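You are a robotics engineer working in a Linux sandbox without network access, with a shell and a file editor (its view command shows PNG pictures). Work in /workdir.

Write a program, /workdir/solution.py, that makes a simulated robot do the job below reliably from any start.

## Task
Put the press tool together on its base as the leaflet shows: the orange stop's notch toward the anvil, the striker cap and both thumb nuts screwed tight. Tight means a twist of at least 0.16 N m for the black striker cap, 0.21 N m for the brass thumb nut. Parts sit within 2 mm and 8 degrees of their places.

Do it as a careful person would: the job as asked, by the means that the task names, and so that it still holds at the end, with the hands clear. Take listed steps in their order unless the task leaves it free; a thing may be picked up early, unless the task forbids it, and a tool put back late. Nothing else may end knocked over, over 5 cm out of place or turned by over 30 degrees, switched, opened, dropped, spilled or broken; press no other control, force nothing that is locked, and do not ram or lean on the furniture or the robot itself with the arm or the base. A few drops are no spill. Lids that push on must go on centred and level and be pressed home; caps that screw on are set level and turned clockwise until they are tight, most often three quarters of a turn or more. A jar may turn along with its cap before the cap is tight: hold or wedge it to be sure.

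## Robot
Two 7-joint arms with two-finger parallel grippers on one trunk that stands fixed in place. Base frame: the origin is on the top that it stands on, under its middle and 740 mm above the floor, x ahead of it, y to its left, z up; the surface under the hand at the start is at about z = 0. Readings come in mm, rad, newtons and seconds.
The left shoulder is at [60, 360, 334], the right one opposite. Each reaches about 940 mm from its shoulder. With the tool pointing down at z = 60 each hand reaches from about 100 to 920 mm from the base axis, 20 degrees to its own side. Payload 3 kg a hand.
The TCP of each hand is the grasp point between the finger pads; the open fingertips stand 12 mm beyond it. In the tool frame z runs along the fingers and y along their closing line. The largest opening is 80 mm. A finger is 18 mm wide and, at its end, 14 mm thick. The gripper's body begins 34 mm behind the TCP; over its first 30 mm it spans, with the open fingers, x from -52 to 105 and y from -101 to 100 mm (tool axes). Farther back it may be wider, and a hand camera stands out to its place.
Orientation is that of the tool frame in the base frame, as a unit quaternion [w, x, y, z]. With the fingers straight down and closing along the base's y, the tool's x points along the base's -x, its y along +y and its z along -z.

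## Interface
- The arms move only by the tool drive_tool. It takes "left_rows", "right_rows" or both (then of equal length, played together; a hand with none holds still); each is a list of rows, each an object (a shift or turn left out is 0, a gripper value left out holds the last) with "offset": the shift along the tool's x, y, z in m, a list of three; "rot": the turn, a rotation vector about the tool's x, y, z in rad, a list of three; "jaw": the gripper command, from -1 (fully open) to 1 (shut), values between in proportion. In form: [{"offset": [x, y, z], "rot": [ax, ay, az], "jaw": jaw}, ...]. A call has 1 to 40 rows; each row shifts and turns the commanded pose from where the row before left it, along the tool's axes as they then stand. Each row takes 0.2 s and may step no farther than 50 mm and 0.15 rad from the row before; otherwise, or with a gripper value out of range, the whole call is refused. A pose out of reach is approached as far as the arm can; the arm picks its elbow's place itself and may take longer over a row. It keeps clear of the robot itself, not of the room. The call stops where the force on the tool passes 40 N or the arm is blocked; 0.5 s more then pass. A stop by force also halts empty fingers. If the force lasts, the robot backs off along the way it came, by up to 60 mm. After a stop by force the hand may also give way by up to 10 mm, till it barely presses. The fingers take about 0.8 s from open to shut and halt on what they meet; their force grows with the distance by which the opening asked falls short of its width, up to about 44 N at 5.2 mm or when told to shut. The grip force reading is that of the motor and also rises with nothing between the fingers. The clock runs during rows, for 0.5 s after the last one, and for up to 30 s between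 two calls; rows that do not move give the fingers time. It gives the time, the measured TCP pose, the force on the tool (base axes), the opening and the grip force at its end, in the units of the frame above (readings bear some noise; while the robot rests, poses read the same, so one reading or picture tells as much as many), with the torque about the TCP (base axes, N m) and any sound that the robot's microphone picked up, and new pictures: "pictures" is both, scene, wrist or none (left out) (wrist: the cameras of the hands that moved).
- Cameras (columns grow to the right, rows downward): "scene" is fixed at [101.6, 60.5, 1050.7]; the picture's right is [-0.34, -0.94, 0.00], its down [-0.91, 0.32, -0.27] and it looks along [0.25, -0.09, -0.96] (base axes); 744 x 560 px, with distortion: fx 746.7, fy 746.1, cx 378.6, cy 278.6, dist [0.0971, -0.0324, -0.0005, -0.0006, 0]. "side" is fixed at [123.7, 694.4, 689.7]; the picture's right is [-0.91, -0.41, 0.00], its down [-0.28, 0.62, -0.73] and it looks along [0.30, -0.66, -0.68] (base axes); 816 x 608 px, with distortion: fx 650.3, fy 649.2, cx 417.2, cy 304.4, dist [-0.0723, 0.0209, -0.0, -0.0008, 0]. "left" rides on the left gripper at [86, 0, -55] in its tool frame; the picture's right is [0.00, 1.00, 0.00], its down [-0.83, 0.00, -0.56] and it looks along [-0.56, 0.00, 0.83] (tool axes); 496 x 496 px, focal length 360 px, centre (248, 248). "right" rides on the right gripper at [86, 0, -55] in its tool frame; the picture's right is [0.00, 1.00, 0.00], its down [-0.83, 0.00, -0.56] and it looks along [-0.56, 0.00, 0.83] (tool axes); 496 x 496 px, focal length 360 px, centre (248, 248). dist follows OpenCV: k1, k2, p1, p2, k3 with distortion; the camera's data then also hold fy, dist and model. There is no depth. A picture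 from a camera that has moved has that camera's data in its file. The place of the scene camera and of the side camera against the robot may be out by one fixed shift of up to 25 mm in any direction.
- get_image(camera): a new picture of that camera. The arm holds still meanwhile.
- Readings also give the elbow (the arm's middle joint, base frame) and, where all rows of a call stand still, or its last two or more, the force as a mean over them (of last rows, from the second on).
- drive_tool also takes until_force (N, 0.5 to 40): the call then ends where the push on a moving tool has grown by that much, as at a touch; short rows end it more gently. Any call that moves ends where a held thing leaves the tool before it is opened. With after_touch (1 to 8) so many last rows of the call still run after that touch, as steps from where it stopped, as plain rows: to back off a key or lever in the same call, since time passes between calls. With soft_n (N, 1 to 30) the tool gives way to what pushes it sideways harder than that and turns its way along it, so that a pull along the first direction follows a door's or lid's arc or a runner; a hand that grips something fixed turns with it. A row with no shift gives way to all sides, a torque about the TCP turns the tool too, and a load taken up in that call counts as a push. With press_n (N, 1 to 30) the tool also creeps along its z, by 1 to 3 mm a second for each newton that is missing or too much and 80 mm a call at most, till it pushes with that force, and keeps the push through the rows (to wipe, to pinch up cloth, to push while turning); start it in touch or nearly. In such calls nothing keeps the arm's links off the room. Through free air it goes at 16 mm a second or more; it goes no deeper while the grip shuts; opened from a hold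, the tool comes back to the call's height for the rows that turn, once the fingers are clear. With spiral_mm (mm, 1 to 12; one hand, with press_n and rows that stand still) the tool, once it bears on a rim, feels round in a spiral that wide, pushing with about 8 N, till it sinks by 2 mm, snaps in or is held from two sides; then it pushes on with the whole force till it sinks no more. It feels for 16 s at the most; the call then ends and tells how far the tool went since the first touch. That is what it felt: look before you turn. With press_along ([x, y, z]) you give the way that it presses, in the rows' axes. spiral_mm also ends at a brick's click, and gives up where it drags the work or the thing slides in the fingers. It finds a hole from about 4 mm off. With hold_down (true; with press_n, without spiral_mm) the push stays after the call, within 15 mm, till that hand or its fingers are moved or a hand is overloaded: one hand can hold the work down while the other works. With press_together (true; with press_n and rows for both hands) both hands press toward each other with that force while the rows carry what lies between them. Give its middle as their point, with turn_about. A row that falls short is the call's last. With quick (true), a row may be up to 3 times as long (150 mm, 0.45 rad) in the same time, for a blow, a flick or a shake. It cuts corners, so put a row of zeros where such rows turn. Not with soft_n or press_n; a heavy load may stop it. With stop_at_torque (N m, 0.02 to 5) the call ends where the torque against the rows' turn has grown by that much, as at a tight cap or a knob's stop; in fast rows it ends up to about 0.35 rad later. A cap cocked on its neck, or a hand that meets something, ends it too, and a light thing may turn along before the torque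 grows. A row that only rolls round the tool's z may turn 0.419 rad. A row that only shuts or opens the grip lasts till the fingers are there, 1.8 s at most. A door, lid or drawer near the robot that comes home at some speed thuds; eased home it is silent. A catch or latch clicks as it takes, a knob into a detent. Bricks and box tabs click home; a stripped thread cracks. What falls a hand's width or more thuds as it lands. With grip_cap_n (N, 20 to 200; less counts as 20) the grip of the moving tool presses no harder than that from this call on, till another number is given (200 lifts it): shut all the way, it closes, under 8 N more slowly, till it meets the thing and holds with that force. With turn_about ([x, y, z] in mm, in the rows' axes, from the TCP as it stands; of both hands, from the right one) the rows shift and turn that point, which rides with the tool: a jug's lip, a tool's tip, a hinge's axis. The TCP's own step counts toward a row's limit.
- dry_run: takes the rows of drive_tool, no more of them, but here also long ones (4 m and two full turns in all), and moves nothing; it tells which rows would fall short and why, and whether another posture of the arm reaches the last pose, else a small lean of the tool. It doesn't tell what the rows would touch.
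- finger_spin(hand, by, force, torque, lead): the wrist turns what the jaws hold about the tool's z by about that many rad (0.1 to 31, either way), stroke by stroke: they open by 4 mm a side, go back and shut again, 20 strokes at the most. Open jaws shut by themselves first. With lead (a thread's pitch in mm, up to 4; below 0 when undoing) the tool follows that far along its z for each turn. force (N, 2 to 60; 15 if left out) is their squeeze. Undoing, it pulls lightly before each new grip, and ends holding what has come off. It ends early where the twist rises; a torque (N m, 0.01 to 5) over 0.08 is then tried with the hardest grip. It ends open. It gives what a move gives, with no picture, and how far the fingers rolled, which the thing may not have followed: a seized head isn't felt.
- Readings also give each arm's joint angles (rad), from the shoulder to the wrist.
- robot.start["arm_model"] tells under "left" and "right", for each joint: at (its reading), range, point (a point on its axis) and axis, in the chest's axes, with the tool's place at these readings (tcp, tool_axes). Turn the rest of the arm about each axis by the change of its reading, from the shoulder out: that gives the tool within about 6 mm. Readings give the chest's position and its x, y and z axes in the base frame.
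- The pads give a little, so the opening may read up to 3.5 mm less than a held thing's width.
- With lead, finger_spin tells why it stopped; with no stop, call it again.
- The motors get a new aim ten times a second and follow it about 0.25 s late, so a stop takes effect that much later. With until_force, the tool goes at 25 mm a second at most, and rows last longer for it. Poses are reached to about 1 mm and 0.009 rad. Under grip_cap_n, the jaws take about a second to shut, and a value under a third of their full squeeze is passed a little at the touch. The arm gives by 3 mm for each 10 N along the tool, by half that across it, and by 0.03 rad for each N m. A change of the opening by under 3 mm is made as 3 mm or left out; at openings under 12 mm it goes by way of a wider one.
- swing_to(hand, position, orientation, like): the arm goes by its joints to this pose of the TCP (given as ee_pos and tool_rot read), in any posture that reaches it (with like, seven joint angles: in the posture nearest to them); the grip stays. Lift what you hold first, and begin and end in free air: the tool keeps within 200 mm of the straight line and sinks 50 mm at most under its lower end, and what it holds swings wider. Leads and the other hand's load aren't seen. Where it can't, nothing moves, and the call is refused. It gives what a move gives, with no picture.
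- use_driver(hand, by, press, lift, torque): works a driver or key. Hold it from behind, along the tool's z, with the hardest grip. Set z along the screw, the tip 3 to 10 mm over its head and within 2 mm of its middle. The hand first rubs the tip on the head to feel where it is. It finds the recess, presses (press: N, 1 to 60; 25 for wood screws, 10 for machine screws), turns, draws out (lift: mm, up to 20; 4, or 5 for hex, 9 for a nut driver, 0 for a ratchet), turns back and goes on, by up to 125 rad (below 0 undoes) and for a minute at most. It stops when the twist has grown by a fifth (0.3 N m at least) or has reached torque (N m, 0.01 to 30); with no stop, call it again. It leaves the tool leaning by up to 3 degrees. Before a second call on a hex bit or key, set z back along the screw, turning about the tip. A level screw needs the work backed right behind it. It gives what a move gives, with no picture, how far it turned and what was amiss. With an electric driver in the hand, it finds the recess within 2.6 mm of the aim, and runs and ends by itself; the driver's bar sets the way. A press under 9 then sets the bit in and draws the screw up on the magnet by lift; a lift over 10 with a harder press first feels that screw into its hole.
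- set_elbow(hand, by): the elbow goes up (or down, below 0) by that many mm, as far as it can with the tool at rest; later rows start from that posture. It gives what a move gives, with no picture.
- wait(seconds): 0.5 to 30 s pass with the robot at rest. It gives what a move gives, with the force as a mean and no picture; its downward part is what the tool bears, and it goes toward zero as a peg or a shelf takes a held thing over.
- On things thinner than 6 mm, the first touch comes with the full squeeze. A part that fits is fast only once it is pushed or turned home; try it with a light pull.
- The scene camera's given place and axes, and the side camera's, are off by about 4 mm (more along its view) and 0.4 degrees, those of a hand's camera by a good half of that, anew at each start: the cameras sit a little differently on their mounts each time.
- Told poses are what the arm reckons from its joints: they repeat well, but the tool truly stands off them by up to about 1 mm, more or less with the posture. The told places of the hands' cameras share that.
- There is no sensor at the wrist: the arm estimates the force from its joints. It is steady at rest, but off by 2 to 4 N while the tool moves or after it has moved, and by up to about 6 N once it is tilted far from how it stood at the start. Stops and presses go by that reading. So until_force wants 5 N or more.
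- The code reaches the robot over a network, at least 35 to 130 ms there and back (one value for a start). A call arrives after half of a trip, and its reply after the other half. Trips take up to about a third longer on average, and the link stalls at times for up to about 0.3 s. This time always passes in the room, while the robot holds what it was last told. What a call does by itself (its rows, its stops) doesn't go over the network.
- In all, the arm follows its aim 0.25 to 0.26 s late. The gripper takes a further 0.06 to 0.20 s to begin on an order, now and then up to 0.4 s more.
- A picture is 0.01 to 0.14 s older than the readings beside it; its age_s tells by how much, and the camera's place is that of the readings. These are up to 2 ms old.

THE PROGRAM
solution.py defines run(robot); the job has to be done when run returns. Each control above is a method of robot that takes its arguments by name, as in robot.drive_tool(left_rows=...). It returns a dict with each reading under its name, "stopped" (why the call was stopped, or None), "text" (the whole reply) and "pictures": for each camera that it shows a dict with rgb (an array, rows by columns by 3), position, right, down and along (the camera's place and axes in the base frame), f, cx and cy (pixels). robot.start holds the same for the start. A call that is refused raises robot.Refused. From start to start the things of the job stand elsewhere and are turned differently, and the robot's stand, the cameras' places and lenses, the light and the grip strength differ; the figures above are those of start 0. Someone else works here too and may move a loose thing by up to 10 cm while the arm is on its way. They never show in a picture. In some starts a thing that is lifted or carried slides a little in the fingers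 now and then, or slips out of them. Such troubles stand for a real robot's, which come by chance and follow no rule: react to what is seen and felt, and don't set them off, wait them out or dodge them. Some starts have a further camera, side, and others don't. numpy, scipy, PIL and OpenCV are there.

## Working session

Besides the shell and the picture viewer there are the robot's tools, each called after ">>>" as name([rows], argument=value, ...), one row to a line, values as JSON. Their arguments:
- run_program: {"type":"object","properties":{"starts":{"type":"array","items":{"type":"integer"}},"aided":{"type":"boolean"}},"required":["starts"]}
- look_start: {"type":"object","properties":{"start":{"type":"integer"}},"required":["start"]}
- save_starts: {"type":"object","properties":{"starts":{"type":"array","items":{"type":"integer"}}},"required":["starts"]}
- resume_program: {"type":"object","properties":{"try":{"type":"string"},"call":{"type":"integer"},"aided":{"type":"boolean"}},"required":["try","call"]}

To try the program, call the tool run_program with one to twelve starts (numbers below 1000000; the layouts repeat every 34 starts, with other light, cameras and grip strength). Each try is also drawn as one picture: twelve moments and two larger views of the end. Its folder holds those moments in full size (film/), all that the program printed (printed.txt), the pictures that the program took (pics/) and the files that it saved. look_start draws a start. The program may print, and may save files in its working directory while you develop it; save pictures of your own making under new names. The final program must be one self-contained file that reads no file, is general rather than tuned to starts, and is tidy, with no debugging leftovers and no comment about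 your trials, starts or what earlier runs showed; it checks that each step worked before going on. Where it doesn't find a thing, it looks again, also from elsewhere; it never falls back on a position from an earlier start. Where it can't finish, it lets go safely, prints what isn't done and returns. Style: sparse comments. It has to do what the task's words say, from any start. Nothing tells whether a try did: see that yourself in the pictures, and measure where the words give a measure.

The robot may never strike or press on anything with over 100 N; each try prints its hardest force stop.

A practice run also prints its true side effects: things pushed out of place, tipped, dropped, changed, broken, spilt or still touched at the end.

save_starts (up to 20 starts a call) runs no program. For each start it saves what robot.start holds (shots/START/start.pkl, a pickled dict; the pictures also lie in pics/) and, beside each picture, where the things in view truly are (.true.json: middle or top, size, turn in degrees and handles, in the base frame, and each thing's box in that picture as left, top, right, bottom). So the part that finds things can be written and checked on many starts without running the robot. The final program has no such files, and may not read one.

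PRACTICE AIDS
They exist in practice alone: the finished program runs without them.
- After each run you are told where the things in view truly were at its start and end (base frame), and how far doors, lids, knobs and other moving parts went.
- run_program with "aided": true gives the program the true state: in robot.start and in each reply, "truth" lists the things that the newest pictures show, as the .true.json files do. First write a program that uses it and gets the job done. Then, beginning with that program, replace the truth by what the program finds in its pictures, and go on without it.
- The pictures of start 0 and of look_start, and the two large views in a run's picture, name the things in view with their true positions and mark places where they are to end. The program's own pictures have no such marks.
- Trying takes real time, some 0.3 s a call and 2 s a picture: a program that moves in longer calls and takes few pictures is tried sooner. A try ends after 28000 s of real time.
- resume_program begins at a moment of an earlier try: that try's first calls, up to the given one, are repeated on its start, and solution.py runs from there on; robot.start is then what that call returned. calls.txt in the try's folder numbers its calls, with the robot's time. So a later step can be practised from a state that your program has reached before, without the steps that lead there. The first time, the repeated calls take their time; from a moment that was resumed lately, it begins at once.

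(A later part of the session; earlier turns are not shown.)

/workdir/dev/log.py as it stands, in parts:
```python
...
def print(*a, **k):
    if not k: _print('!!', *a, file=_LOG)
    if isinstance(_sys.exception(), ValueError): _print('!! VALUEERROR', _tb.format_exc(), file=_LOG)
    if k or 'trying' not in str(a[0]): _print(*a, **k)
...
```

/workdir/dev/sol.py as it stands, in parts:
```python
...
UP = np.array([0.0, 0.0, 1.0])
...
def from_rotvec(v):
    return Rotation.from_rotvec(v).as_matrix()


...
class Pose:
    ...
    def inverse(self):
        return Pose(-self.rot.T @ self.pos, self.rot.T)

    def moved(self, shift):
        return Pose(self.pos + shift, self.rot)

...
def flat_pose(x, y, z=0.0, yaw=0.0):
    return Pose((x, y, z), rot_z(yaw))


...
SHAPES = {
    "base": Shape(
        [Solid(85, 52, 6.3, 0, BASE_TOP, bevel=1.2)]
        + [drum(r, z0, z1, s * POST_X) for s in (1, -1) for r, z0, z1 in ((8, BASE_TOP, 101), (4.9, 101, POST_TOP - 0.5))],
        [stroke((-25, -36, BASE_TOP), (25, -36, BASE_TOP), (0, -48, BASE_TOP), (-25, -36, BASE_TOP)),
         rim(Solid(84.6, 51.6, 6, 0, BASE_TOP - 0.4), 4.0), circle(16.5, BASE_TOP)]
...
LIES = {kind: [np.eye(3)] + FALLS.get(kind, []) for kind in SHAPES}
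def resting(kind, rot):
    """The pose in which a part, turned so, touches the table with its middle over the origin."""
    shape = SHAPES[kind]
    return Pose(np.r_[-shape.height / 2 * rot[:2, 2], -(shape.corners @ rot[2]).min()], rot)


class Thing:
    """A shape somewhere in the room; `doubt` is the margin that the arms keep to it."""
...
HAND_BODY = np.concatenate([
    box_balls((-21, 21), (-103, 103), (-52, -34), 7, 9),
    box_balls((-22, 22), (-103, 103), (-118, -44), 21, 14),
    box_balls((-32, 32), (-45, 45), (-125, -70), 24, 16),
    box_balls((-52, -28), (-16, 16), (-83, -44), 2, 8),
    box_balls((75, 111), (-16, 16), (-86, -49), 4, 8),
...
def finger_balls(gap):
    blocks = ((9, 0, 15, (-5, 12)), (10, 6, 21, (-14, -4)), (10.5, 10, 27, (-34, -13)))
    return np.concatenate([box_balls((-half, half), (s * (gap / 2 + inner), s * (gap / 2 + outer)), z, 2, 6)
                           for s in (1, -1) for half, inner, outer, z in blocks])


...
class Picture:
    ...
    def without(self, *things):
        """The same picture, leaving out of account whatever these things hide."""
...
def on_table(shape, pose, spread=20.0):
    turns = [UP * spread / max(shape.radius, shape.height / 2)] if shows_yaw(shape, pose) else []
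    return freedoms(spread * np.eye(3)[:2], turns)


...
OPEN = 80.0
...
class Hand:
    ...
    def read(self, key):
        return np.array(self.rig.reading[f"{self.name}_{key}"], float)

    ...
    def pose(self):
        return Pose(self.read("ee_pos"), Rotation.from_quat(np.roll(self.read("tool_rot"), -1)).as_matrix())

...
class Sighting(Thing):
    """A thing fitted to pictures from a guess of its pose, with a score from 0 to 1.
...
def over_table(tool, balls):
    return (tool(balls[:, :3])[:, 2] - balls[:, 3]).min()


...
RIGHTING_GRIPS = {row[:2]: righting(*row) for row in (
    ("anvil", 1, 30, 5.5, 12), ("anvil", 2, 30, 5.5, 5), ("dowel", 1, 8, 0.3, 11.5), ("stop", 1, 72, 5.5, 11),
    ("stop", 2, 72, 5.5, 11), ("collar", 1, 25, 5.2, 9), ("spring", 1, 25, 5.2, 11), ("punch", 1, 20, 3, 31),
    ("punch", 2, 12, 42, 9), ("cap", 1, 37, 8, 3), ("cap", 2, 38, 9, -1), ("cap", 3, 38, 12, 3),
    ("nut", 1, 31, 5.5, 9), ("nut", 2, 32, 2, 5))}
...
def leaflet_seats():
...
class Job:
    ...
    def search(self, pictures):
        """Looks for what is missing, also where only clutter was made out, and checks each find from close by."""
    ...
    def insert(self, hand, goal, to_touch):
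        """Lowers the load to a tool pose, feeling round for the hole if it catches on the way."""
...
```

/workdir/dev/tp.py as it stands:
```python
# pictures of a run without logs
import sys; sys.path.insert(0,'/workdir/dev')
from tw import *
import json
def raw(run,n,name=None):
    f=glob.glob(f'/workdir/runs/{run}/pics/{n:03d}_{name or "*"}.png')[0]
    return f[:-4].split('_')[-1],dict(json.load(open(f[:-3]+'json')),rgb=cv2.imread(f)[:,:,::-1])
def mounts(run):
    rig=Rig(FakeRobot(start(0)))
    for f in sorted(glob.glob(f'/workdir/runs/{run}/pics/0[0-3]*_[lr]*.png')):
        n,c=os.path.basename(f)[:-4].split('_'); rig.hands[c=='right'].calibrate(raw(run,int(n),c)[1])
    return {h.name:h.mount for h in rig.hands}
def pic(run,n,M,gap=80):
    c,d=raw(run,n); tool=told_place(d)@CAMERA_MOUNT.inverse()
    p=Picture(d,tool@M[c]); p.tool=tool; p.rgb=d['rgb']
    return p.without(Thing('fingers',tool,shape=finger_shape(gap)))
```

```bash
cd /workdir && cat dev/drop2.py; cat dev/drop.py; OMP_NUM_THREADS=1 python3 - <<'E'
import sys; sys.path.insert(0,'/workdir/dev')
from sol import *
for key in (('cap',1),('cap',2),('cap',3),('nut',1),('nut',2),('anvil',1),('anvil',2)):
    print(key)
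    for g in RIGHTING_GRIPS[key]:
        if g.cost>5: continue
        held=g.tool.inverse(); gap=min(g.width+14,OPEN); out=[]
        for li,lie in enumerate(LIES[key[0]][:g.lie+1]):
            for tip in sorted(np.arange(-16,17)*0.05,key=abs):
                tool=resting(key[0],lie@from_rotvec(tip*held.rot[1])).moved(g.lift*UP)@held.inverse()
                if over_table(tool,HAND_BODY)>2.4 and over_table(tool,finger_balls(gap))>0:
                    out.append((li,round(tip,2),round(tool.pos[2],1),round(float(np.arcsin(tool.rot[2,0])),2))); break
        t=resting(key[0],LIES[key[0]][key[1]])@g.tool
        print('  cost %.2f lean %.2f z %.1f'%(g.cost,np.arcsin(t.rot[2,0]),t.pos[2]),out)
E
```

```text
class _Next(Exception): pass
_deliver = Job.deliver
_MODE = {}
def _deliver2(job, hand, seat):
    rig = job.rig; load = hand.load
    if not (job.setbacks[load] < 2 and load.kind == seat.kind and plan_place(rig, hand, load.as_planned(), job.base, seat)):
        return _deliver(job, hand, seat)
    log('READY', load.kind, 'lie', load.grip.lie)
    if not _MODE['left']:
        job.put_down(hand); raise _Next
    _MODE['left'] -= 1
    rng = np.random.default_rng(int(abs(hand.pose.pos[0]) * 10))
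    near = job.base.pose.pos + np.r_[rng.uniform(-150, 50), rng.uniform(-250, 250), 0]
    leg = next(filter(None, (plan_rest(rig, hand, load.ideal, s) for s in itertools.islice(free_spots(job.room, 0, near), 6))), None)
    rig.go(hand, leg.q)
    low = leg.poses[-1]; tilt = rng.uniform(0.7, 1.3)
    for sign, dz in itertools.product((1, -1), (45, 60, 80)):
        goal = Pose(low.pos + dz * UP, low.rot @ rot_y(sign * tilt - np.arcsin(low.rot[2, 0])))
        ok = best_leg(rig.planner(hand), hand, [Leg(0, [goal], OPEN)])
        if ok and rig.swing(hand, ok.q): break
    hand.set_jaws(OPEN); hand.set_jaws(0); log('DROP', load.kind, hand.pose.pos)
    raise Trouble('dropped on purpose')
Job.deliver = _deliver2
def _run(robot):
    job = Job(Rig(robot)); job.take_stock()
    for kind, n in (('cap', 4), ('nut', 2), ('stop', 2), ('anvil', 2)):
        _MODE['left'] = n
        seat = next(s for s in job.seats if s.kind == kind)
        if kind == 'nut':
            other = job.loose('nut')[1]; other.kind = 'fixture'
            job.unaccounted = lambda f=job.unaccounted: +(f() - collections.Counter(nut=1))
        try: job.fill(seat)
        except _Next: print('ok', kind)
        except FAILURES as e: print('FAILED', kind, e)
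    job.finish()
_deliver = Job.deliver
_DROPPED = collections.Counter()
def _deliver2(job, hand, seat):
    rig = job.rig; load = hand.load
    rng = np.random.default_rng(int(abs(hand.pose.pos[0]) * 10))
    if not _DROPPED[seat] and load.kind not in ('plate', 'stripper') and load.kind == seat.kind and not load.grip.lie:
        _DROPPED[seat] += 1
        leg = next(filter(None, (plan_rest(rig, hand, load, s) for s in itertools.islice(free_spots(job.room, 60, vec(380, 0, 0)), 4))), None)
        if leg:
            rig.go(hand, leg.q)
            low = leg.poses[-1]; tilt = 0 if load.kind == 'dowel' else 1.25 if load.kind in ('nut', 'cap', 'stop', 'anvil') else 0.9
            for sign, dz in itertools.product((1, -1), (45, 60, 80)):
                goal = Pose(low.pos + dz * UP, low.rot @ rot_y(sign * tilt - np.arcsin(low.rot[2, 0])))
                ok = best_leg(rig.planner(hand), hand, [Leg(0, [goal], OPEN)])
                if ok and rig.swing(hand, ok.q): break
            hand.set_jaws(OPEN); hand.set_jaws(0); log('DROP', load.kind, hand.pose.pos)
            raise Trouble('dropped on purpose')
    return _deliver(job, hand, seat)
Job.deliver = _deliver2
('cap', 1)
  cost 1.68 lean -0.45 z 22.7 [(0, np.float64(-0.15), np.float64(22.2), 0.97), (1, np.float64(0.0), np.float64(22.7), -0.45)]
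  cost 2.27 lean 0.85 z 22.7 [(0, np.float64(0.15), np.float64(22.2), -0.57), (1, np.float64(0.0), np.float64(22.7), 0.85)]
  cost 1.84 lean -0.56 z 22.9 [(0, np.float64(-0.05), np.float64(20.1), 0.96), (1, np.float64(0.0), np.float64(22.9), -0.56)]
  cost 2.42 lean 0.95 z 22.3 [(0, np.float64(0.05), np.float64(20.1), -0.57), (1, np.float64(0.0), np.float64(22.3), 0.95)]
('cap', 2)
  cost 1.68 lean -0.45 z 23.7 [(0, np.float64(-0.8), np.float64(24.4), 0.99), (1, np.float64(0.0), np.float64(23.2), 0.22), (2, np.float64(0.0), np.float64(23.7), -0.45)]
  cost 2.27 lean 0.85 z 23.7 [(0, np.float64(0.8), np.float64(24.4), -0.59), (1, np.float64(0.0), np.float64(23.2), 0.18), (2, np.float64(0.0), np.float64(23.7), 0.85)]
  cost 1.84 lean -0.56 z 23.9 [(0, np.float64(-0.7), np.float64(23.5), 0.98), (1, np.float64(0.0), np.float64(23.4), 0.11), (2, np.float64(0.0), np.float64(23.9), -0.56)]
  cost 2.42 lean 0.95 z 23.3 [(0, np.float64(0.7), np.float64(23.5), -0.59), (1, np.float64(0.0), np.float64(22.9), 0.28), (2, np.float64(0.0), np.float64(23.3), 0.95)]
('cap', 3)
  cost 1.68 lean -0.45 z 26.7 [(1, np.float64(-0.1), np.float64(23.0), 1.02), (2, np.float64(0.0), np.float64(26.1), 0.45), (3, np.float64(0.0), np.float64(26.7), -0.45)]
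  cost 2.27 lean 0.85 z 26.7 [(1, np.float64(0.15), np.float64(23.6), -0.57), (2, np.float64(0.0), np.float64(26.1), -0.05), (3, np.float64(0.0), np.float64(26.7), 0.85)]
  cost 1.84 lean -0.56 z 26.9 [(1, np.float64(-0.05), np.float64(22.4), 0.96), (2, np.float64(0.0), np.float64(26.3), 0.34), (3, np.float64(0.0), np.float64(26.9), -0.56)]
  cost 2.42 lean 0.95 z 26.3 [(1, np.float64(0.05), np.float64(22.4), -0.57), (2, np.float64(0.0), np.float64(25.9), 0.05), (3, np.float64(0.0), np.float64(26.3), 0.95)]
('nut', 1)
  cost 1.68 lean -0.45 z 20.2 [(0, np.float64(-0.2), np.float64(19.3), 0.92), (1, np.float64(0.0), np.float64(20.2), -0.45)]
  cost 2.27 lean 0.85 z 20.2 [(0, np.float64(0.2), np.float64(19.3), -0.52), (1, np.float64(0.0), np.float64(20.2), 0.85)]
  cost 1.84 lean -0.56 z 20.4 [(0, np.float64(-0.1), np.float64(18.3), 0.91), (1, np.float64(0.0), np.float64(20.4), -0.56)]
  cost 2.42 lean 0.95 z 19.8 [(0, np.float64(0.1), np.float64(18.2), -0.52), (1, np.float64(0.0), np.float64(19.8), 0.95)]
('nut', 2)
  cost 1.68 lean -0.45 z 16.7 [(1, np.float64(-0.15), np.float64(23.0), 0.97), (2, np.float64(0.0), np.float64(16.7), -0.45)]
  cost 2.27 lean 0.85 z 16.7 [(1, np.float64(0.15), np.float64(23.0), -0.57), (2, np.float64(0.0), np.float64(16.7), 0.85)]
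('anvil', 1)
  cost 1.68 lean -0.45 z 20.2 [(0, np.float64(-0.1), np.float64(24.9), 1.02), (1, np.float64(0.0), np.float64(20.2), -0.45)]
  cost 2.27 lean 0.85 z 20.2 [(0, np.float64(0.15), np.float64(25.8), -0.57), (1, np.float64(0.0), np.float64(20.2), 0.85)]
  cost 1.84 lean -0.56 z 20.4 [(0, np.float64(0.0), np.float64(23.0), 1.01), (1, np.float64(0.0), np.float64(20.4), -0.56)]
  cost 2.42 lean 0.95 z 19.8 [(0, np.float64(0.05), np.float64(24.0), -0.57), (1, np.float64(0.0), np.float64(19.8), 0.95)]
('anvil', 2)
  cost 1.68 lean -0.45 z 20.2 [(1, np.float64(-0.15), np.float64(22.5), 0.97), (2, np.float64(0.0), np.float64(20.2), -0.45)]
  cost 2.27 lean 0.85 z 20.2 [(1, np.float64(0.15), np.float64(22.5), -0.57), (2, np.float64(0.0), np.float64(20.2), 0.85)]
  cost 1.84 lean -0.56 z 20.4 [(1, np.float64(-0.05), np.float64(20.7), 0.96), (2, np.float64(0.0), np.float64(20.4), -0.56)]
  cost 2.42 lean 0.95 z 19.8 [(1, np.float64(0.05), np.float64(20.7), -0.57), (2, np.float64(0.0), np.float64(19.8), 0.95)]
```

```bash
cd /workdir && for r in 029_start61 029_start67; do grep -n -A32 "pick <cap.*lie 2) " runs/$r/log.txt | grep -v "^--" | tail -36 | cut -c1-230; echo; done; grep -h "cap" runs/024_start77/log.txt | grep -i "inspect\|find_part\|HELD" | cut -c1-200 | head -40
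```

```text
261-< inventory {'cap': 1} missing {'cap': 1} -590.0 690.0 0.2s
262-  #188 t386.3 swing r [458.2 282.4 170.6] F [ 0.2 -0.4  1. ] Tz -0.02 gap 60.0 0.1   
263-  #189 pic right
272:> pick <cap [459.  414.4  17.1] tilt 128 s0.79 sh0.79 n146 t0.89 c0.03 err [-1.   1.4  1.1] true tilt 128> leg(left 1.4 gap 60) grip(38 1.8 askew 0.0 lie 2) leg(left 3.0 gap 46)
273-  #196 t406.5 drive l [391.4 449.1 201.6] F [ 2.2 -2.6  0.9] Tz 0.09 gap 59.8 0.1   
274-  #197 t410.8 swing l [563.4 537.3 137.3] F [-0.5 -1.5  1.6] Tz 0.01 gap 59.8 0.1   
275-  #198 t412.6 swing l [463.6 397.3  78.3] F [-0.2 -2.7  2.7] Tz 0.2 gap 59.8 0.0   
276-  #199 pic left
277-< find_part -> True <cap [460.3 410.7  17.1] tilt 128 s0.59 sh0.59 n104 t0.90 c0.11 err [ 0.3 -2.3  1.1] true tilt 128> 0.0s
278-  #200 t414.3 drive l [459.8 412.1  49.1] F [-1.5 -0.7  3.2] Tz -0.01 gap 59.8 0.0   
279-  #201 t416.1 drive l [459.9 411.5  23.3] F [ 0.6 -1.6  2.8] Tz -0.07 gap 59.8 0.0 {'until_force': 12}  
280-  #202 pic left
281-< find_part -> True <cap [460.2 412.4  17.1] tilt 128 s0.52 sh0.52 n96 t0.79 c0.24 err [ 0.2 -0.6  1.1] true tilt 128> 0.0s
282-  #203 t417.2 drive l [459.9 412.6  24.1] F [-0.4 -1.6  1.4] Tz -0.21 gap 59.8 0.0   
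283-  #204 t418.0 drive l [460.3 413.8  24. ] F [-0.4 -1.1  2.2] Tz -0.17 gap 59.8 0.2   
284-  #205 t419.8 drive l [460.2 413.7  23.9] F [-0.7 -1.2  2.5] Tz -0.17 gap 35.8 32.3   
285-  #206 t421.1 drive l [462.5 393.6  78.1] F [ 0.4 -0.8  0. ] Tz 0.04 gap 35.8 32.4   
286-READY cap lie 2
287-> put_down left
288-< direct_pick -> [leg(left 2.3 gap 59) grip(37 1.8 askew 0.0 lie 1) leg(left 1.0 gap 45)] 0.2s
289-  #207 t423.7 swing l [563.6 484.  120.6] F [-0.1 -2.   0.3] Tz 0.03 gap 35.8 31.6   
290-  #208 t426.3 swing l [483.8 389.5  82.7] F [ 1.4 -1.4  1.2] Tz -0.1 gap 35.8 31.8   
291-  #209 t427.6 drive l [480.4 390.2  48.1] F [ 0.  -1.8  1. ] Tz 0.03 gap 35.8 32.0   
292-  #210 t429.6 drive l [480.3 389.8  23.3] F [ 0.3 -2.6  2.6] Tz 0.08 gap 35.8 31.6 {'until_force': 7} the force on the tool changed by as much as was asked; the c 
293-  #211 t431.0 drive l [480.3 389.8  23.2] F [ 0.7 -2.7  2.3] Tz 0.07 gap 51.8 0.0   
294-  #212 t432.4 drive l [484.1 390.7  83. ] F [ 2.4 -1.5  2.8] Tz 0.08 gap 51.8 0.0   
295-  #213 t437.6 swing l [552.4 390.4 203.3] F [ 1.2 -1.9  0.9] Tz 0.08 gap 51.8 0.2   
296-  #214 pic left
297-  #215 t441.4 swing l [436.4 456.8 203.2] F [ 0.2 -2.1  1.6] Tz -0.14 gap 51.8 0.1   
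298-  #216 pic left
299-  #217 t446.0 swing l [436.8 323.7 203.4] F [-0.1 -0.8  1.1] Tz -0.06 gap 51.8 0.1   
300-  #218 pic left
301-< inspect <cap [474.5 390.1  27. ] lie 2> [<cap [461.9 390.   17.1] tilt 128 s0.49 sh0.49 n392 t0.87 c0.05 err [-1.1 -0.   1.1] true tilt 128>] kept 3.9s
302-!! ok cap
303-< direct_pick -> [leg(left 1.8 gap 54) grip(32 1.4 askew 0.0 lie 0) leg(left 0.7 gap 40)] 1.2s
304-> pick <nut [ 204.4 -313.8    8. ] tilt 0 s0.68 sh0.68 n222 t0.91 c0.00 err [0.4 1.2 0. ] true tilt 0> leg(left 1.8 gap 54) grip(32 1.4 askew 0.0 lie 0) leg(left 0.7 gap 40)

283-  #194 pic left
284-> search []
285-< inventory {'cap': 1} missing {} -641.2 740.0 0.2s
301:> pick <cap [ 320.3 -464.1   17.1] tilt 128 s0.58 sh0.58 n104 t0.95 c0.00 err [ 0.3 -0.1  1.1] true tilt 128> leg(right 1.3 gap 60) grip(38 1.8 askew 0.0 lie 2) leg(right 1.9 gap 46)
302-  #207 t451.7 drive r [ 528.9 -360.2  625.5] F [-0.9 -1.   1. ] Tz 0.08 gap 59.6 0.1   
303-  #208 t453.5 swing l [ 379.8 -354.8  221.7] F [-0.1  0.9  1.4] Tz -0.01 gap 79.9 0.1   
304-  #209 t456.9 swing l [529.3 359.2 625.5] F [ 0.5 -0.3  1.8] Tz 0.02 gap 79.9 0.0   
305-  #210 t462.0 swing r [ 333.3 -475.5   78.4] F [ 1.3 -0.8  1.8] Tz 0.19 gap 59.6 0.0   
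306-  #211 pic right
307-< find_part -> True <cap [ 321.4 -464.4   17.1] tilt 128 s0.61 sh0.61 n104 t0.90 c0.12 err [ 1.4 -0.4  1.1] true tilt 128> 0.1s
308-  #212 t463.6 drive r [ 320.5 -463.9   49.1] F [ 0.  -1.4  3.1] Tz 0.23 gap 59.6 0.1   
309-  #213 t465.2 drive r [ 320.5 -463.7   23.7] F [ 0.  -1.1  1.4] Tz 0.11 gap 59.6 0.0 {'until_force': 12}  
310-  #214 pic right
311-< find_part -> True <cap [ 320.9 -463.9   17.1] tilt 128 s0.49 sh0.49 n98 t0.82 c0.25 err [0.9 0.1 1.1] true tilt 128> 0.1s
312-  #215 t466.3 drive r [ 320.4 -463.6   23.8] F [ 0.  -1.1  1.5] Tz 0.11 gap 59.6 0.0   
313-  #216 t467.8 drive r [ 320.4 -463.6   23.7] F [-0.1 -1.2  1.5] Tz 0.11 gap 35.9 25.0   
314-  #217 t469.0 drive r [ 335.4 -475.3   78.1] F [-1.2 -1.2  0.6] Tz 0.1 gap 35.9 24.9   
315-READY cap lie 2
316-> put_down right
317-< direct_pick -> [leg(left 0.6 gap 59) grip(37 6.0 askew 0.0 lie 1) leg(left 1.7 gap 45)] 0.3s
318-  #218 t470.7 swing r [ 335.5 -475.   130.9] F [ 0.2 -1.7  0.9] Tz 0.04 gap 35.9 25.1   
319-  #219 t473.1 swing r [ 459.8 -286.6  147.5] F [ 1.  -0.5 -0.3] Tz 0.13 gap 35.9 25.2   
320-  #220 t474.7 swing r [409.2  10.7 182.6] F [ 0.6 -0.9  0.2] Tz 0.03 gap 35.9 25.1   
321-  #221 t476.0 swing r [419.8  56.1  83.1] F [-0.7 -1.8 -0.8] Tz 0.1 gap 35.9 24.8   
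322-  #222 t477.2 drive r [422.5  59.2  49.1] F [-0.8 -2.2  0.3] Tz 0.11 gap 35.9 25.0   
323-  #223 t479.3 drive r [422.7  59.7  24.3] F [ 0.9 -0.4  1.7] Tz 0.1 gap 35.9 25.0 {'until_force': 7} the force on the tool changed by as much as was asked; the c 
324-  #224 t481.1 drive r [422.7  59.7  24.2] F [1.1 0.  1.3] Tz 0.1 gap 51.8 0.0   
325-  #225 t482.3 drive r [420.5  56.3  83. ] F [ 0.4 -0.2 -0.9] Tz 0.12 gap 51.8 0.1   
326-  #226 t486.8 swing r [360.4 -47.3 172.9] F [ 0.  -0.1  1.4] Tz 0.14 gap 51.8 0.2   
327-  #227 pic right
328-  #228 t490.4 swing r [502.1  63.8 203.5] F [ 0.7 -1.2  0.6] Tz 0.04 gap 51.8 0.0   
329-  #229 pic right
330-  #230 t494.7 swing r [ 528.5 -360.1  626. ] F [ 0.9 -0.2  0.6] Tz -0.02 gap 51.8 0.1   
331-  #231 t497.8 swing l [387.  130.3 203.8] F [ 0.7 -1.4  0.7] Tz -0.01 gap 79.9 0.0   
332-  #232 pic left
333-< inspect <cap [424.5  62.9  27. ] lie 2> [<cap [430.5  73.9  17.1] tilt 128 s0.72 sh0.72 n386 t0.93 c0.06 err [-0.5  0.9  1.1] true tilt 128>] kept 6.0s

< find_part -> True <cap [465.5 -32.3  16. ] tilt 0 s0.49 sh0.49 n103 t0.94 c0.01 err [-1.5 -1.3  0. ] true tilt 0> 0.1s
< find_part -> True <cap [464.8 -33.   16. ] tilt 0 s0.35 sh0.35 n102 t0.90 c0.15 err [-2.2 -2.   0. ] true tilt 0> 0.1s
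< inspect <cap [ 495.8 -455.1   18.7] tilt 90 s0.47 sh0.47 n104 t0.80 c0.00 err [ 1.8 -2.1  2.7] true tilt 128> [<cap [ 495.8 -455.1   18.7] tilt 90 s0.33 sh0.33 n354 t0.88 c0.06 err [ 1.8 -2.1  2.7] 
< find_part -> True <cap [ 497.3 -452.9   18.7] tilt 90 s0.26 sh0.26 n104 t0.78 c0.05 err [3.3 0.1 2.7] true tilt 128> 0.0s
< find_part -> False <cap [ 503.3 -448.6   18.7] tilt 90 s0.22 sh0.22 n104 t0.81 c0.00 err [9.3 4.4 2.7] true tilt 128> 0.0s
< inspect <cap [ 493.1 -458.8   18.7] tilt 90 s0.39 sh0.39 n134 t0.87 c0.03 err [-0.9 -5.8  2.7] true tilt 128> [<cap [ 493.1 -458.8   18.7] tilt 90 s0.34 sh0.34 n356 t0.88 c0.08 err [-0.9 -5.8  2.7] 
< find_part -> True <cap [ 495.5 -459.2   18.7] tilt 90 s0.30 sh0.30 n104 t0.89 c0.14 err [ 1.5 -6.2  2.7] true tilt 128> 0.0s
< find_part -> False <cap [ 497.1 -459.4   18.7] tilt 90 s0.22 sh0.22 n94 t0.78 c0.31 err [ 3.1 -6.4  2.7] true tilt 128> 0.0s
< inspect <cap [ 493.7 -459.    18.7] tilt 90 s0.41 sh0.41 n134 t0.86 c0.02 err [-0.3 -6.   2.7] true tilt 128> [<cap [ 493.7 -459.    18.7] tilt 90 s0.36 sh0.36 n358 t0.88 c0.06 err [-0.3 -6.   2.7] 
< find_part -> True <cap [ 497.  -459.6   18.7] tilt 90 s0.28 sh0.28 n104 t0.86 c0.11 err [ 3.  -6.6  2.7] true tilt 128> 0.1s
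< find_part -> False <cap [ 501.3 -463.9   18.7] tilt 90 s0.23 sh0.24 n96 t0.69 c0.30 err [  7.3 -10.9   2.7] true tilt 128> 0.1s
< inspect <cap [ 491.1 -456.4   16. ] tilt 0 s0.38 sh0.38 n134 t0.86 c0.02 err [-2.9 -3.4  0. ] true tilt 128> [<cap [ 491.1 -456.4   16. ] tilt 0 s0.38 sh0.38 n312 t0.91 c0.01 err [-2.9 -3.4  0. ] tr
< find_part -> True <cap [ 489.5 -452.2   16. ] tilt 0 s0.33 sh0.33 n104 t0.98 c0.07 err [-4.5  0.8  0. ] true tilt 128> 0.0s
< find_part -> False <cap [ 489.2 -448.8   16. ] tilt 0 s0.19 sh0.19 n103 t0.98 c0.24 err [-4.8  4.2  0. ] true tilt 128> 0.0s
< inspect <cap [ 495.9 -456.3   16. ] tilt 0 s0.51 sh0.51 n106 t0.89 c0.03 err [ 1.9 -3.3  0. ] true tilt 128> [<cap [ 495.9 -456.3   16. ] tilt 0 s0.35 sh0.35 n312 t0.86 c0.05 err [ 1.9 -3.3  0. ] tr
< find_part -> True <cap [ 491.8 -452.3   16. ] tilt 0 s0.29 sh0.29 n104 t0.79 c0.02 err [-2.2  0.7  0. ] true tilt 128> 0.0s
< find_part -> False <cap [ 492.1 -453.4   16. ] tilt 0 s0.19 sh0.19 n103 t0.88 c0.25 err [-1.9 -0.4  0. ] true tilt 128> 0.0s
< inspect <cap [ 488.2 -449.9   18.7] tilt 90 s0.36 sh0.36 n106 t0.77 c0.00 err [-5.8  3.1  2.7] true tilt 128> [<cap [ 488.2 -449.9   18.7] tilt 90 s0.34 sh0.34 n344 t0.84 c0.06 err [-5.8  3.1  2.7] 
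< find_part -> False <cap [ 488.3 -450.    18.7] tilt 90 s0.23 sh0.23 n104 t0.80 c0.00 err [-5.7  3.   2.7] true tilt 128> 0.0s
< inspect <cap [ 491.4 -456.6   16. ] tilt 0 s0.50 sh0.50 n104 t0.87 c0.00 err [-2.6 -3.6  0. ] true tilt 128> [<cap [ 491.4 -456.6   16. ] tilt 0 s0.35 sh0.35 n312 t0.91 c0.00 err [-2.6 -3.6  0. ] tr
< find_part -> True <cap [ 496.3 -459.    16. ] tilt 0 s0.36 sh0.36 n103 t0.95 c0.01 err [ 2.3 -6.   0. ] true tilt 128> 0.0s
< find_part -> False <cap [ 497.7 -458.6   16. ] tilt 0 s0.18 sh0.18 n104 t0.90 c0.05 err [ 3.7 -5.6  0. ] true tilt 128> 0.0s
< inspect <cap [ 489.9 -453.8   18.7] tilt 90 s0.38 sh0.38 n104 t0.78 c0.00 err [-4.1 -0.8  2.7] true tilt 128> [<cap [ 489.9 -453.8   18.7] tilt 90 s0.32 sh0.32 n358 t0.86 c0.04 err [-4.1 -0.8  2.7] 
< find_part -> True <cap [ 490.3 -444.1   18.7] tilt 90 s0.31 sh0.31 n104 t0.77 c0.00 err [-3.7  8.9  2.7] true tilt 128> 0.0s
< find_part -> True <cap [ 489.9 -444.2   18.7] tilt 90 s0.36 sh0.36 n104 t0.80 c0.00 err [-4.1  8.8  2.7] true tilt 128> 0.0s
< find_part -> True <cap [ 488.4 -443.5   18.7] tilt 90 s0.30 sh0.30 n90 t0.85 c0.23 err [-5.6  9.5  2.7] true tilt 128> 0.0s
< inspect <cap [ 544.  -442.6   18.7] tilt 90 s0.63 sh0.63 n106 t0.93 c0.00 err [5.  8.4 2.7] true tilt 128> [<cap [ 544.  -442.6   18.7] tilt 90 s0.31 sh0.31 n388 t0.83 c0.11 err [5.  8.4 2.7] true t
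< find_part -> True <cap [ 543.4 -443.1   18.7] tilt 90 s0.44 sh0.44 n104 t0.93 c0.00 err [4.4 7.9 2.7] true tilt 128> 0.0s
< find_part -> True <cap [ 543.3 -444.2   18.7] tilt 90 s0.40 sh0.40 n104 t0.96 c0.00 err [4.3 6.8 2.7] true tilt 128> 0.0s
< find_part -> True <cap [ 541.1 -447.8   18.7] tilt 90 s0.33 sh0.33 n98 t0.97 c0.23 err [2.1 3.2 2.7] true tilt 128> 0.0s
< HELD cap true-grasp [-2.1 -4.9  3.2] tilt 114 seen-true [ 2.   4.9 -3.4] tilt 0 sh 0.20
< HELD cap true-grasp [-1.3 -4.7  2.9] tilt 114 seen-true [ 1.1  4.7 -3.1] tilt 0 sh 0.20
< HELD cap true-grasp [ 0.4 -5.3  2.5] tilt 103 seen-true [-2.1  5.3 -0.3] tilt 25 sh 0.30
< HELD cap true-grasp [ 0.3 -5.5  2.3] tilt 104 seen-true [-0.6  5.5 -2.3] tilt 0 sh 0.16
< inspect <cap [202.1  56.8   0. ]> [<cap [202.1  56.8  16. ] tilt 0 s0.39 sh0.39 n309 t0.86 c0.02 err [-2.9  1.8  0. ] true tilt 128>] kept 4.5s
< find_part -> True <cap [209.  58.  16.] tilt 0 s0.29 sh0.29 n103 t1.00 c0.03 err [4. 3. 0.] true tilt 128> 0.1s
< find_part -> True <cap [208.5  57.4  16. ] tilt 0 s0.35 sh0.35 n105 t1.00 c0.02 err [3.5 2.4 0. ] true tilt 128> 0.1s
< find_part -> False <cap [209.1  58.7  16. ] tilt 0 s0.15 sh0.15 n103 t0.92 c0.19 err [4.1 3.7 0. ] true tilt 128> 0.1s
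< inspect <cap [204.3  54.7  18.7] tilt 90 s0.50 sh0.50 n104 t0.90 c0.03 err [-0.7 -0.3  2.7] true tilt 128> [<cap [204.3  54.7  18.7] tilt 90 s0.34 sh0.34 n346 t0.88 c0.04 err [-0.7 -0.3  2.7] true t
< find_part -> True <cap [204.4  57.3  18.7] tilt 90 s0.35 sh0.35 n104 t0.89 c0.13 err [-0.6  2.3  2.7] true tilt 128> 0.1s
```

```bash
cd /workdir && python3 - <<'E'
import glob,re,collections
import numpy as np
rows=[]
for f in sorted(glob.glob('runs/02[678]*/log.txt')+glob.glob('runs/03[0-6]*/log.txt')):
    L=open(f).read().split('\n'); ctx=''; lie=''
    for i,l in enumerate(L):
        if l.startswith('> pick'): lie=re.search(r'askew [\d.-]+ lie (\d)',l)[1]
        if l.startswith('> '): ctx=l[2:40]
        if l.startswith('< insert'): ctx='after '+ctx
        m=re.match(r'< find_base -> (\w+) <base .*? sh([\d.]+) n(\d+) t([\d.]+) c([\d.]+) (err \[(.*?)\])?',l)
        if m:
            e=np.hypot(*map(float,m[7].split()[:2])) if m[7] else np.nan
            rows.append((int(m[3]),m[1],float(m[2]),round(e,1),lie,ctx,f[5:-8],i))
rows.sort()
print(len(rows))
for lo,hi in ((0,10),(10,20),(20,30),(30,45),(45,60),(60,90),(90,130),(130,999)):
    r=[x for x in rows if lo<=x[0]<hi]; t=[x[3] for x in r if x[1]=='True' and x[3]==x[3]]
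    print(lo,hi,len(r),sum(x[1]=='True' for x in r),np.percentile(t,[50,90,100]).round(1) if t else '')
for r in rows[:45]: print(r)
E
OMP_NUM_THREADS=1 python3 - <<'E'
import sys; sys.path.insert(0,'/workdir/dev')
from tp import *
run='037_start334'; M=mounts(run)
B=flat_pose(340,106.5,0,np.radians(148)); seats=leaflet_seats()[:11]; stack=[Thing(s.kind,B@s.pose) for s in seats]
for n in (323,540,599,658,667,698):
    p=pic(run,n,M,36).without(*stack)
    s=Sighting('base',B,[p],5.0,on_table(SHAPES['base'],B,3.0)); print(n,s.pose.pos,np.degrees(s.pose.yaw),s.fit.share,s.fit.count,s.fit.error)
E
```

```text
2250
0 10 0 0 
10 20 0 0 
20 30 5 4 [0.7 1.7 2. ]
30 45 12 12 [0.7 1.5 1.7]
45 60 25 23 [0.8 1.4 1.8]
60 90 144 144 [0.8 1.4 4.8]
90 130 229 229 [0.8 1.4 2.7]
130 999 1835 1832 [0.7 1.3 2.6]
(20, 'False', 0.43, np.float64(1.6), '1', 'after deliver right seat:punch', '028_start64', 830)
(20, 'True', 0.48, np.float64(2.0), '1', 'deliver right seat:punch', '028_start64', 820)
(21, 'True', 0.86, np.float64(1.0), '0', 'deliver left seat:plate', '026_start93', 481)
(26, 'True', 0.92, np.float64(0.3), '0', 'after deliver left seat:nut', '027_start149', 646)
(28, 'True', 1.0, np.float64(0.4), '0', 'after deliver right seat:nut', '027_start143', 789)
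(31, 'True', 0.89, np.float64(0.4), '0', 'deliver left seat:plate', '026_start79', 459)
(32, 'True', 0.91, np.float64(0.7), '0', 'deliver left seat:plate', '031_start249', 387)
(35, 'True', 0.68, np.float64(1.5), '0', 'deliver left seat:plate', '035_start317', 385)
(36, 'True', 0.75, np.float64(1.3), '0', 'deliver right seat:plate', '036_start319', 444)
(36, 'True', 0.83, np.float64(0.4), '0', 'after deliver right seat:punch', '026_start83', 477)
(36, 'True', 0.89, np.float64(0.3), '0', 'deliver right seat:punch', '026_start83', 467)
(37, 'True', 0.87, np.float64(0.7), '0', 'deliver right seat:punch', '036_start321', 450)
(37, 'True', 0.92, np.float64(0.4), '0', 'after deliver right seat:punch', '036_start321', 460)
(37, 'True', 0.97, np.float64(1.7), '0', 'after deliver right seat:nut', '035_start313', 724)
(38, 'True', 0.89, np.float64(0.1), '0', 'deliver left seat:plate', '027_start94', 373)
(39, 'True', 0.97, np.float64(1.3), '0', 'after deliver right seat:nut', '030_start237', 692)
(40, 'True', 0.9, np.float64(0.7), '0', 'after deliver left seat:nut', '035_start315', 819)
(47, 'True', 0.92, np.float64(0.6), '0', 'deliver right seat:nut', '027_start143', 777)
(48, 'True', 0.83, np.float64(1.3), '0', 'after deliver left seat:punch', '030_start231', 463)
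(49, 'True', 0.82, np.float64(0.4), '0', 'deliver left seat:nut', '027_start149', 635)
(49, 'True', 1.0, np.float64(0.1), '0', 'after deliver right seat:nut', '026_start83', 675)
(51, 'True', 0.49, np.float64(1.2), '0', 'deliver right seat:plate', '036_start323', 390)
(52, 'True', 0.53, np.float64(1.1), '0', 'deliver right seat:plate', '027_start85', 392)
(52, 'True', 0.81, np.float64(1.0), '0', 'deliver left seat:punch', '030_start231', 453)
(53, 'True', 0.79, np.float64(0.5), '0', 'deliver right seat:plate', '027_start149', 432)
(53, 'True', 1.0, np.float64(0.3), '0', 'after deliver right seat:nut', '036_start321', 636)
(54, 'True', 0.65, np.float64(1.8), '0', 'deliver right seat:plate', '030_start215', 389)
(55, 'True', 0.78, np.float64(0.7), '0', 'after deliver right seat:punch', '035_start317', 463)
(55, 'True', 0.97, np.float64(0.8), '0', 'after deliver left seat:nut', '030_start231', 834)
(56, 'True', 0.59, np.float64(0.2), '0', 'deliver right seat:plate', '031_start215', 390)
(56, 'True', 0.82, np.float64(0.6), '0', 'deliver right seat:punch', '035_start317', 453)
(57, 'True', 0.98, np.float64(1.2), '0', 'tighten seat:nut', '026_start88', 726)
(58, 'False', 0.42, np.float64(5.0), '0', 'deliver right seat:spring', '036_start327', 382)
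(58, 'False', 0.43, np.float64(4.6), '0', 'deliver right seat:spring', '036_start327', 399)
(58, 'True', 0.57, np.float64(0.9), '0', 'deliver left seat:plate', '036_start321', 414)
(58, 'True', 0.57, np.float64(1.4), '0', 'deliver left seat:plate', '035_start317', 399)
(58, 'True', 0.64, np.float64(0.4), '0', 'deliver left seat:plate', '026_start83', 430)
(58, 'True', 0.9, np.float64(0.1), '0', 'deliver right seat:punch', '031_start249', 441)
(59, 'True', 0.81, np.float64(0.2), '0', 'deliver left seat:nut', '035_start315', 809)
(59, 'True', 0.85, np.float64(1.4), '0', 'deliver right seat:nut', '030_start237', 682)
(59, 'True', 0.97, np.float64(1.6), '0', 'deliver right seat:nut', '035_start313', 714)
(59, 'True', 1.0, np.float64(1.0), '0', 'tighten seat:nut', '036_start319', 882)
(60, 'True', 0.9, np.float64(0.1), '0', 'after deliver right seat:punch', '031_start249', 451)
(60, 'True', 0.93, np.float64(0.6), '0', 'after deliver right seat:nut', '036_start318', 701)
(60, 'True', 1.0, np.float64(0.7), '0', 'deliver right seat:nut', '036_start325', 630)
323 [343.98 107.29   0.  ] 147.9027493363872 0.8 10 [0.32 0.45 0.85]
540 [340.  106.5   0. ] 148.0 0.0 0 [1. 1. 1.]
599 [340.  106.5   0. ] 148.0 0.0 0 [1. 1. 1.]
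658 [340.33 106.39   0.  ] 147.54528869969118 0.7 10 [0.08 0.14 0.25]
667 [337.22 107.64   0.  ] 147.6573456615327 0.5681822981898651 36 [0.11 0.08 0.1 ]
698 [340.01 105.91   0.  ] 147.185340412535 0.6363636363636364 11 [0.08 0.14 0.25]
```

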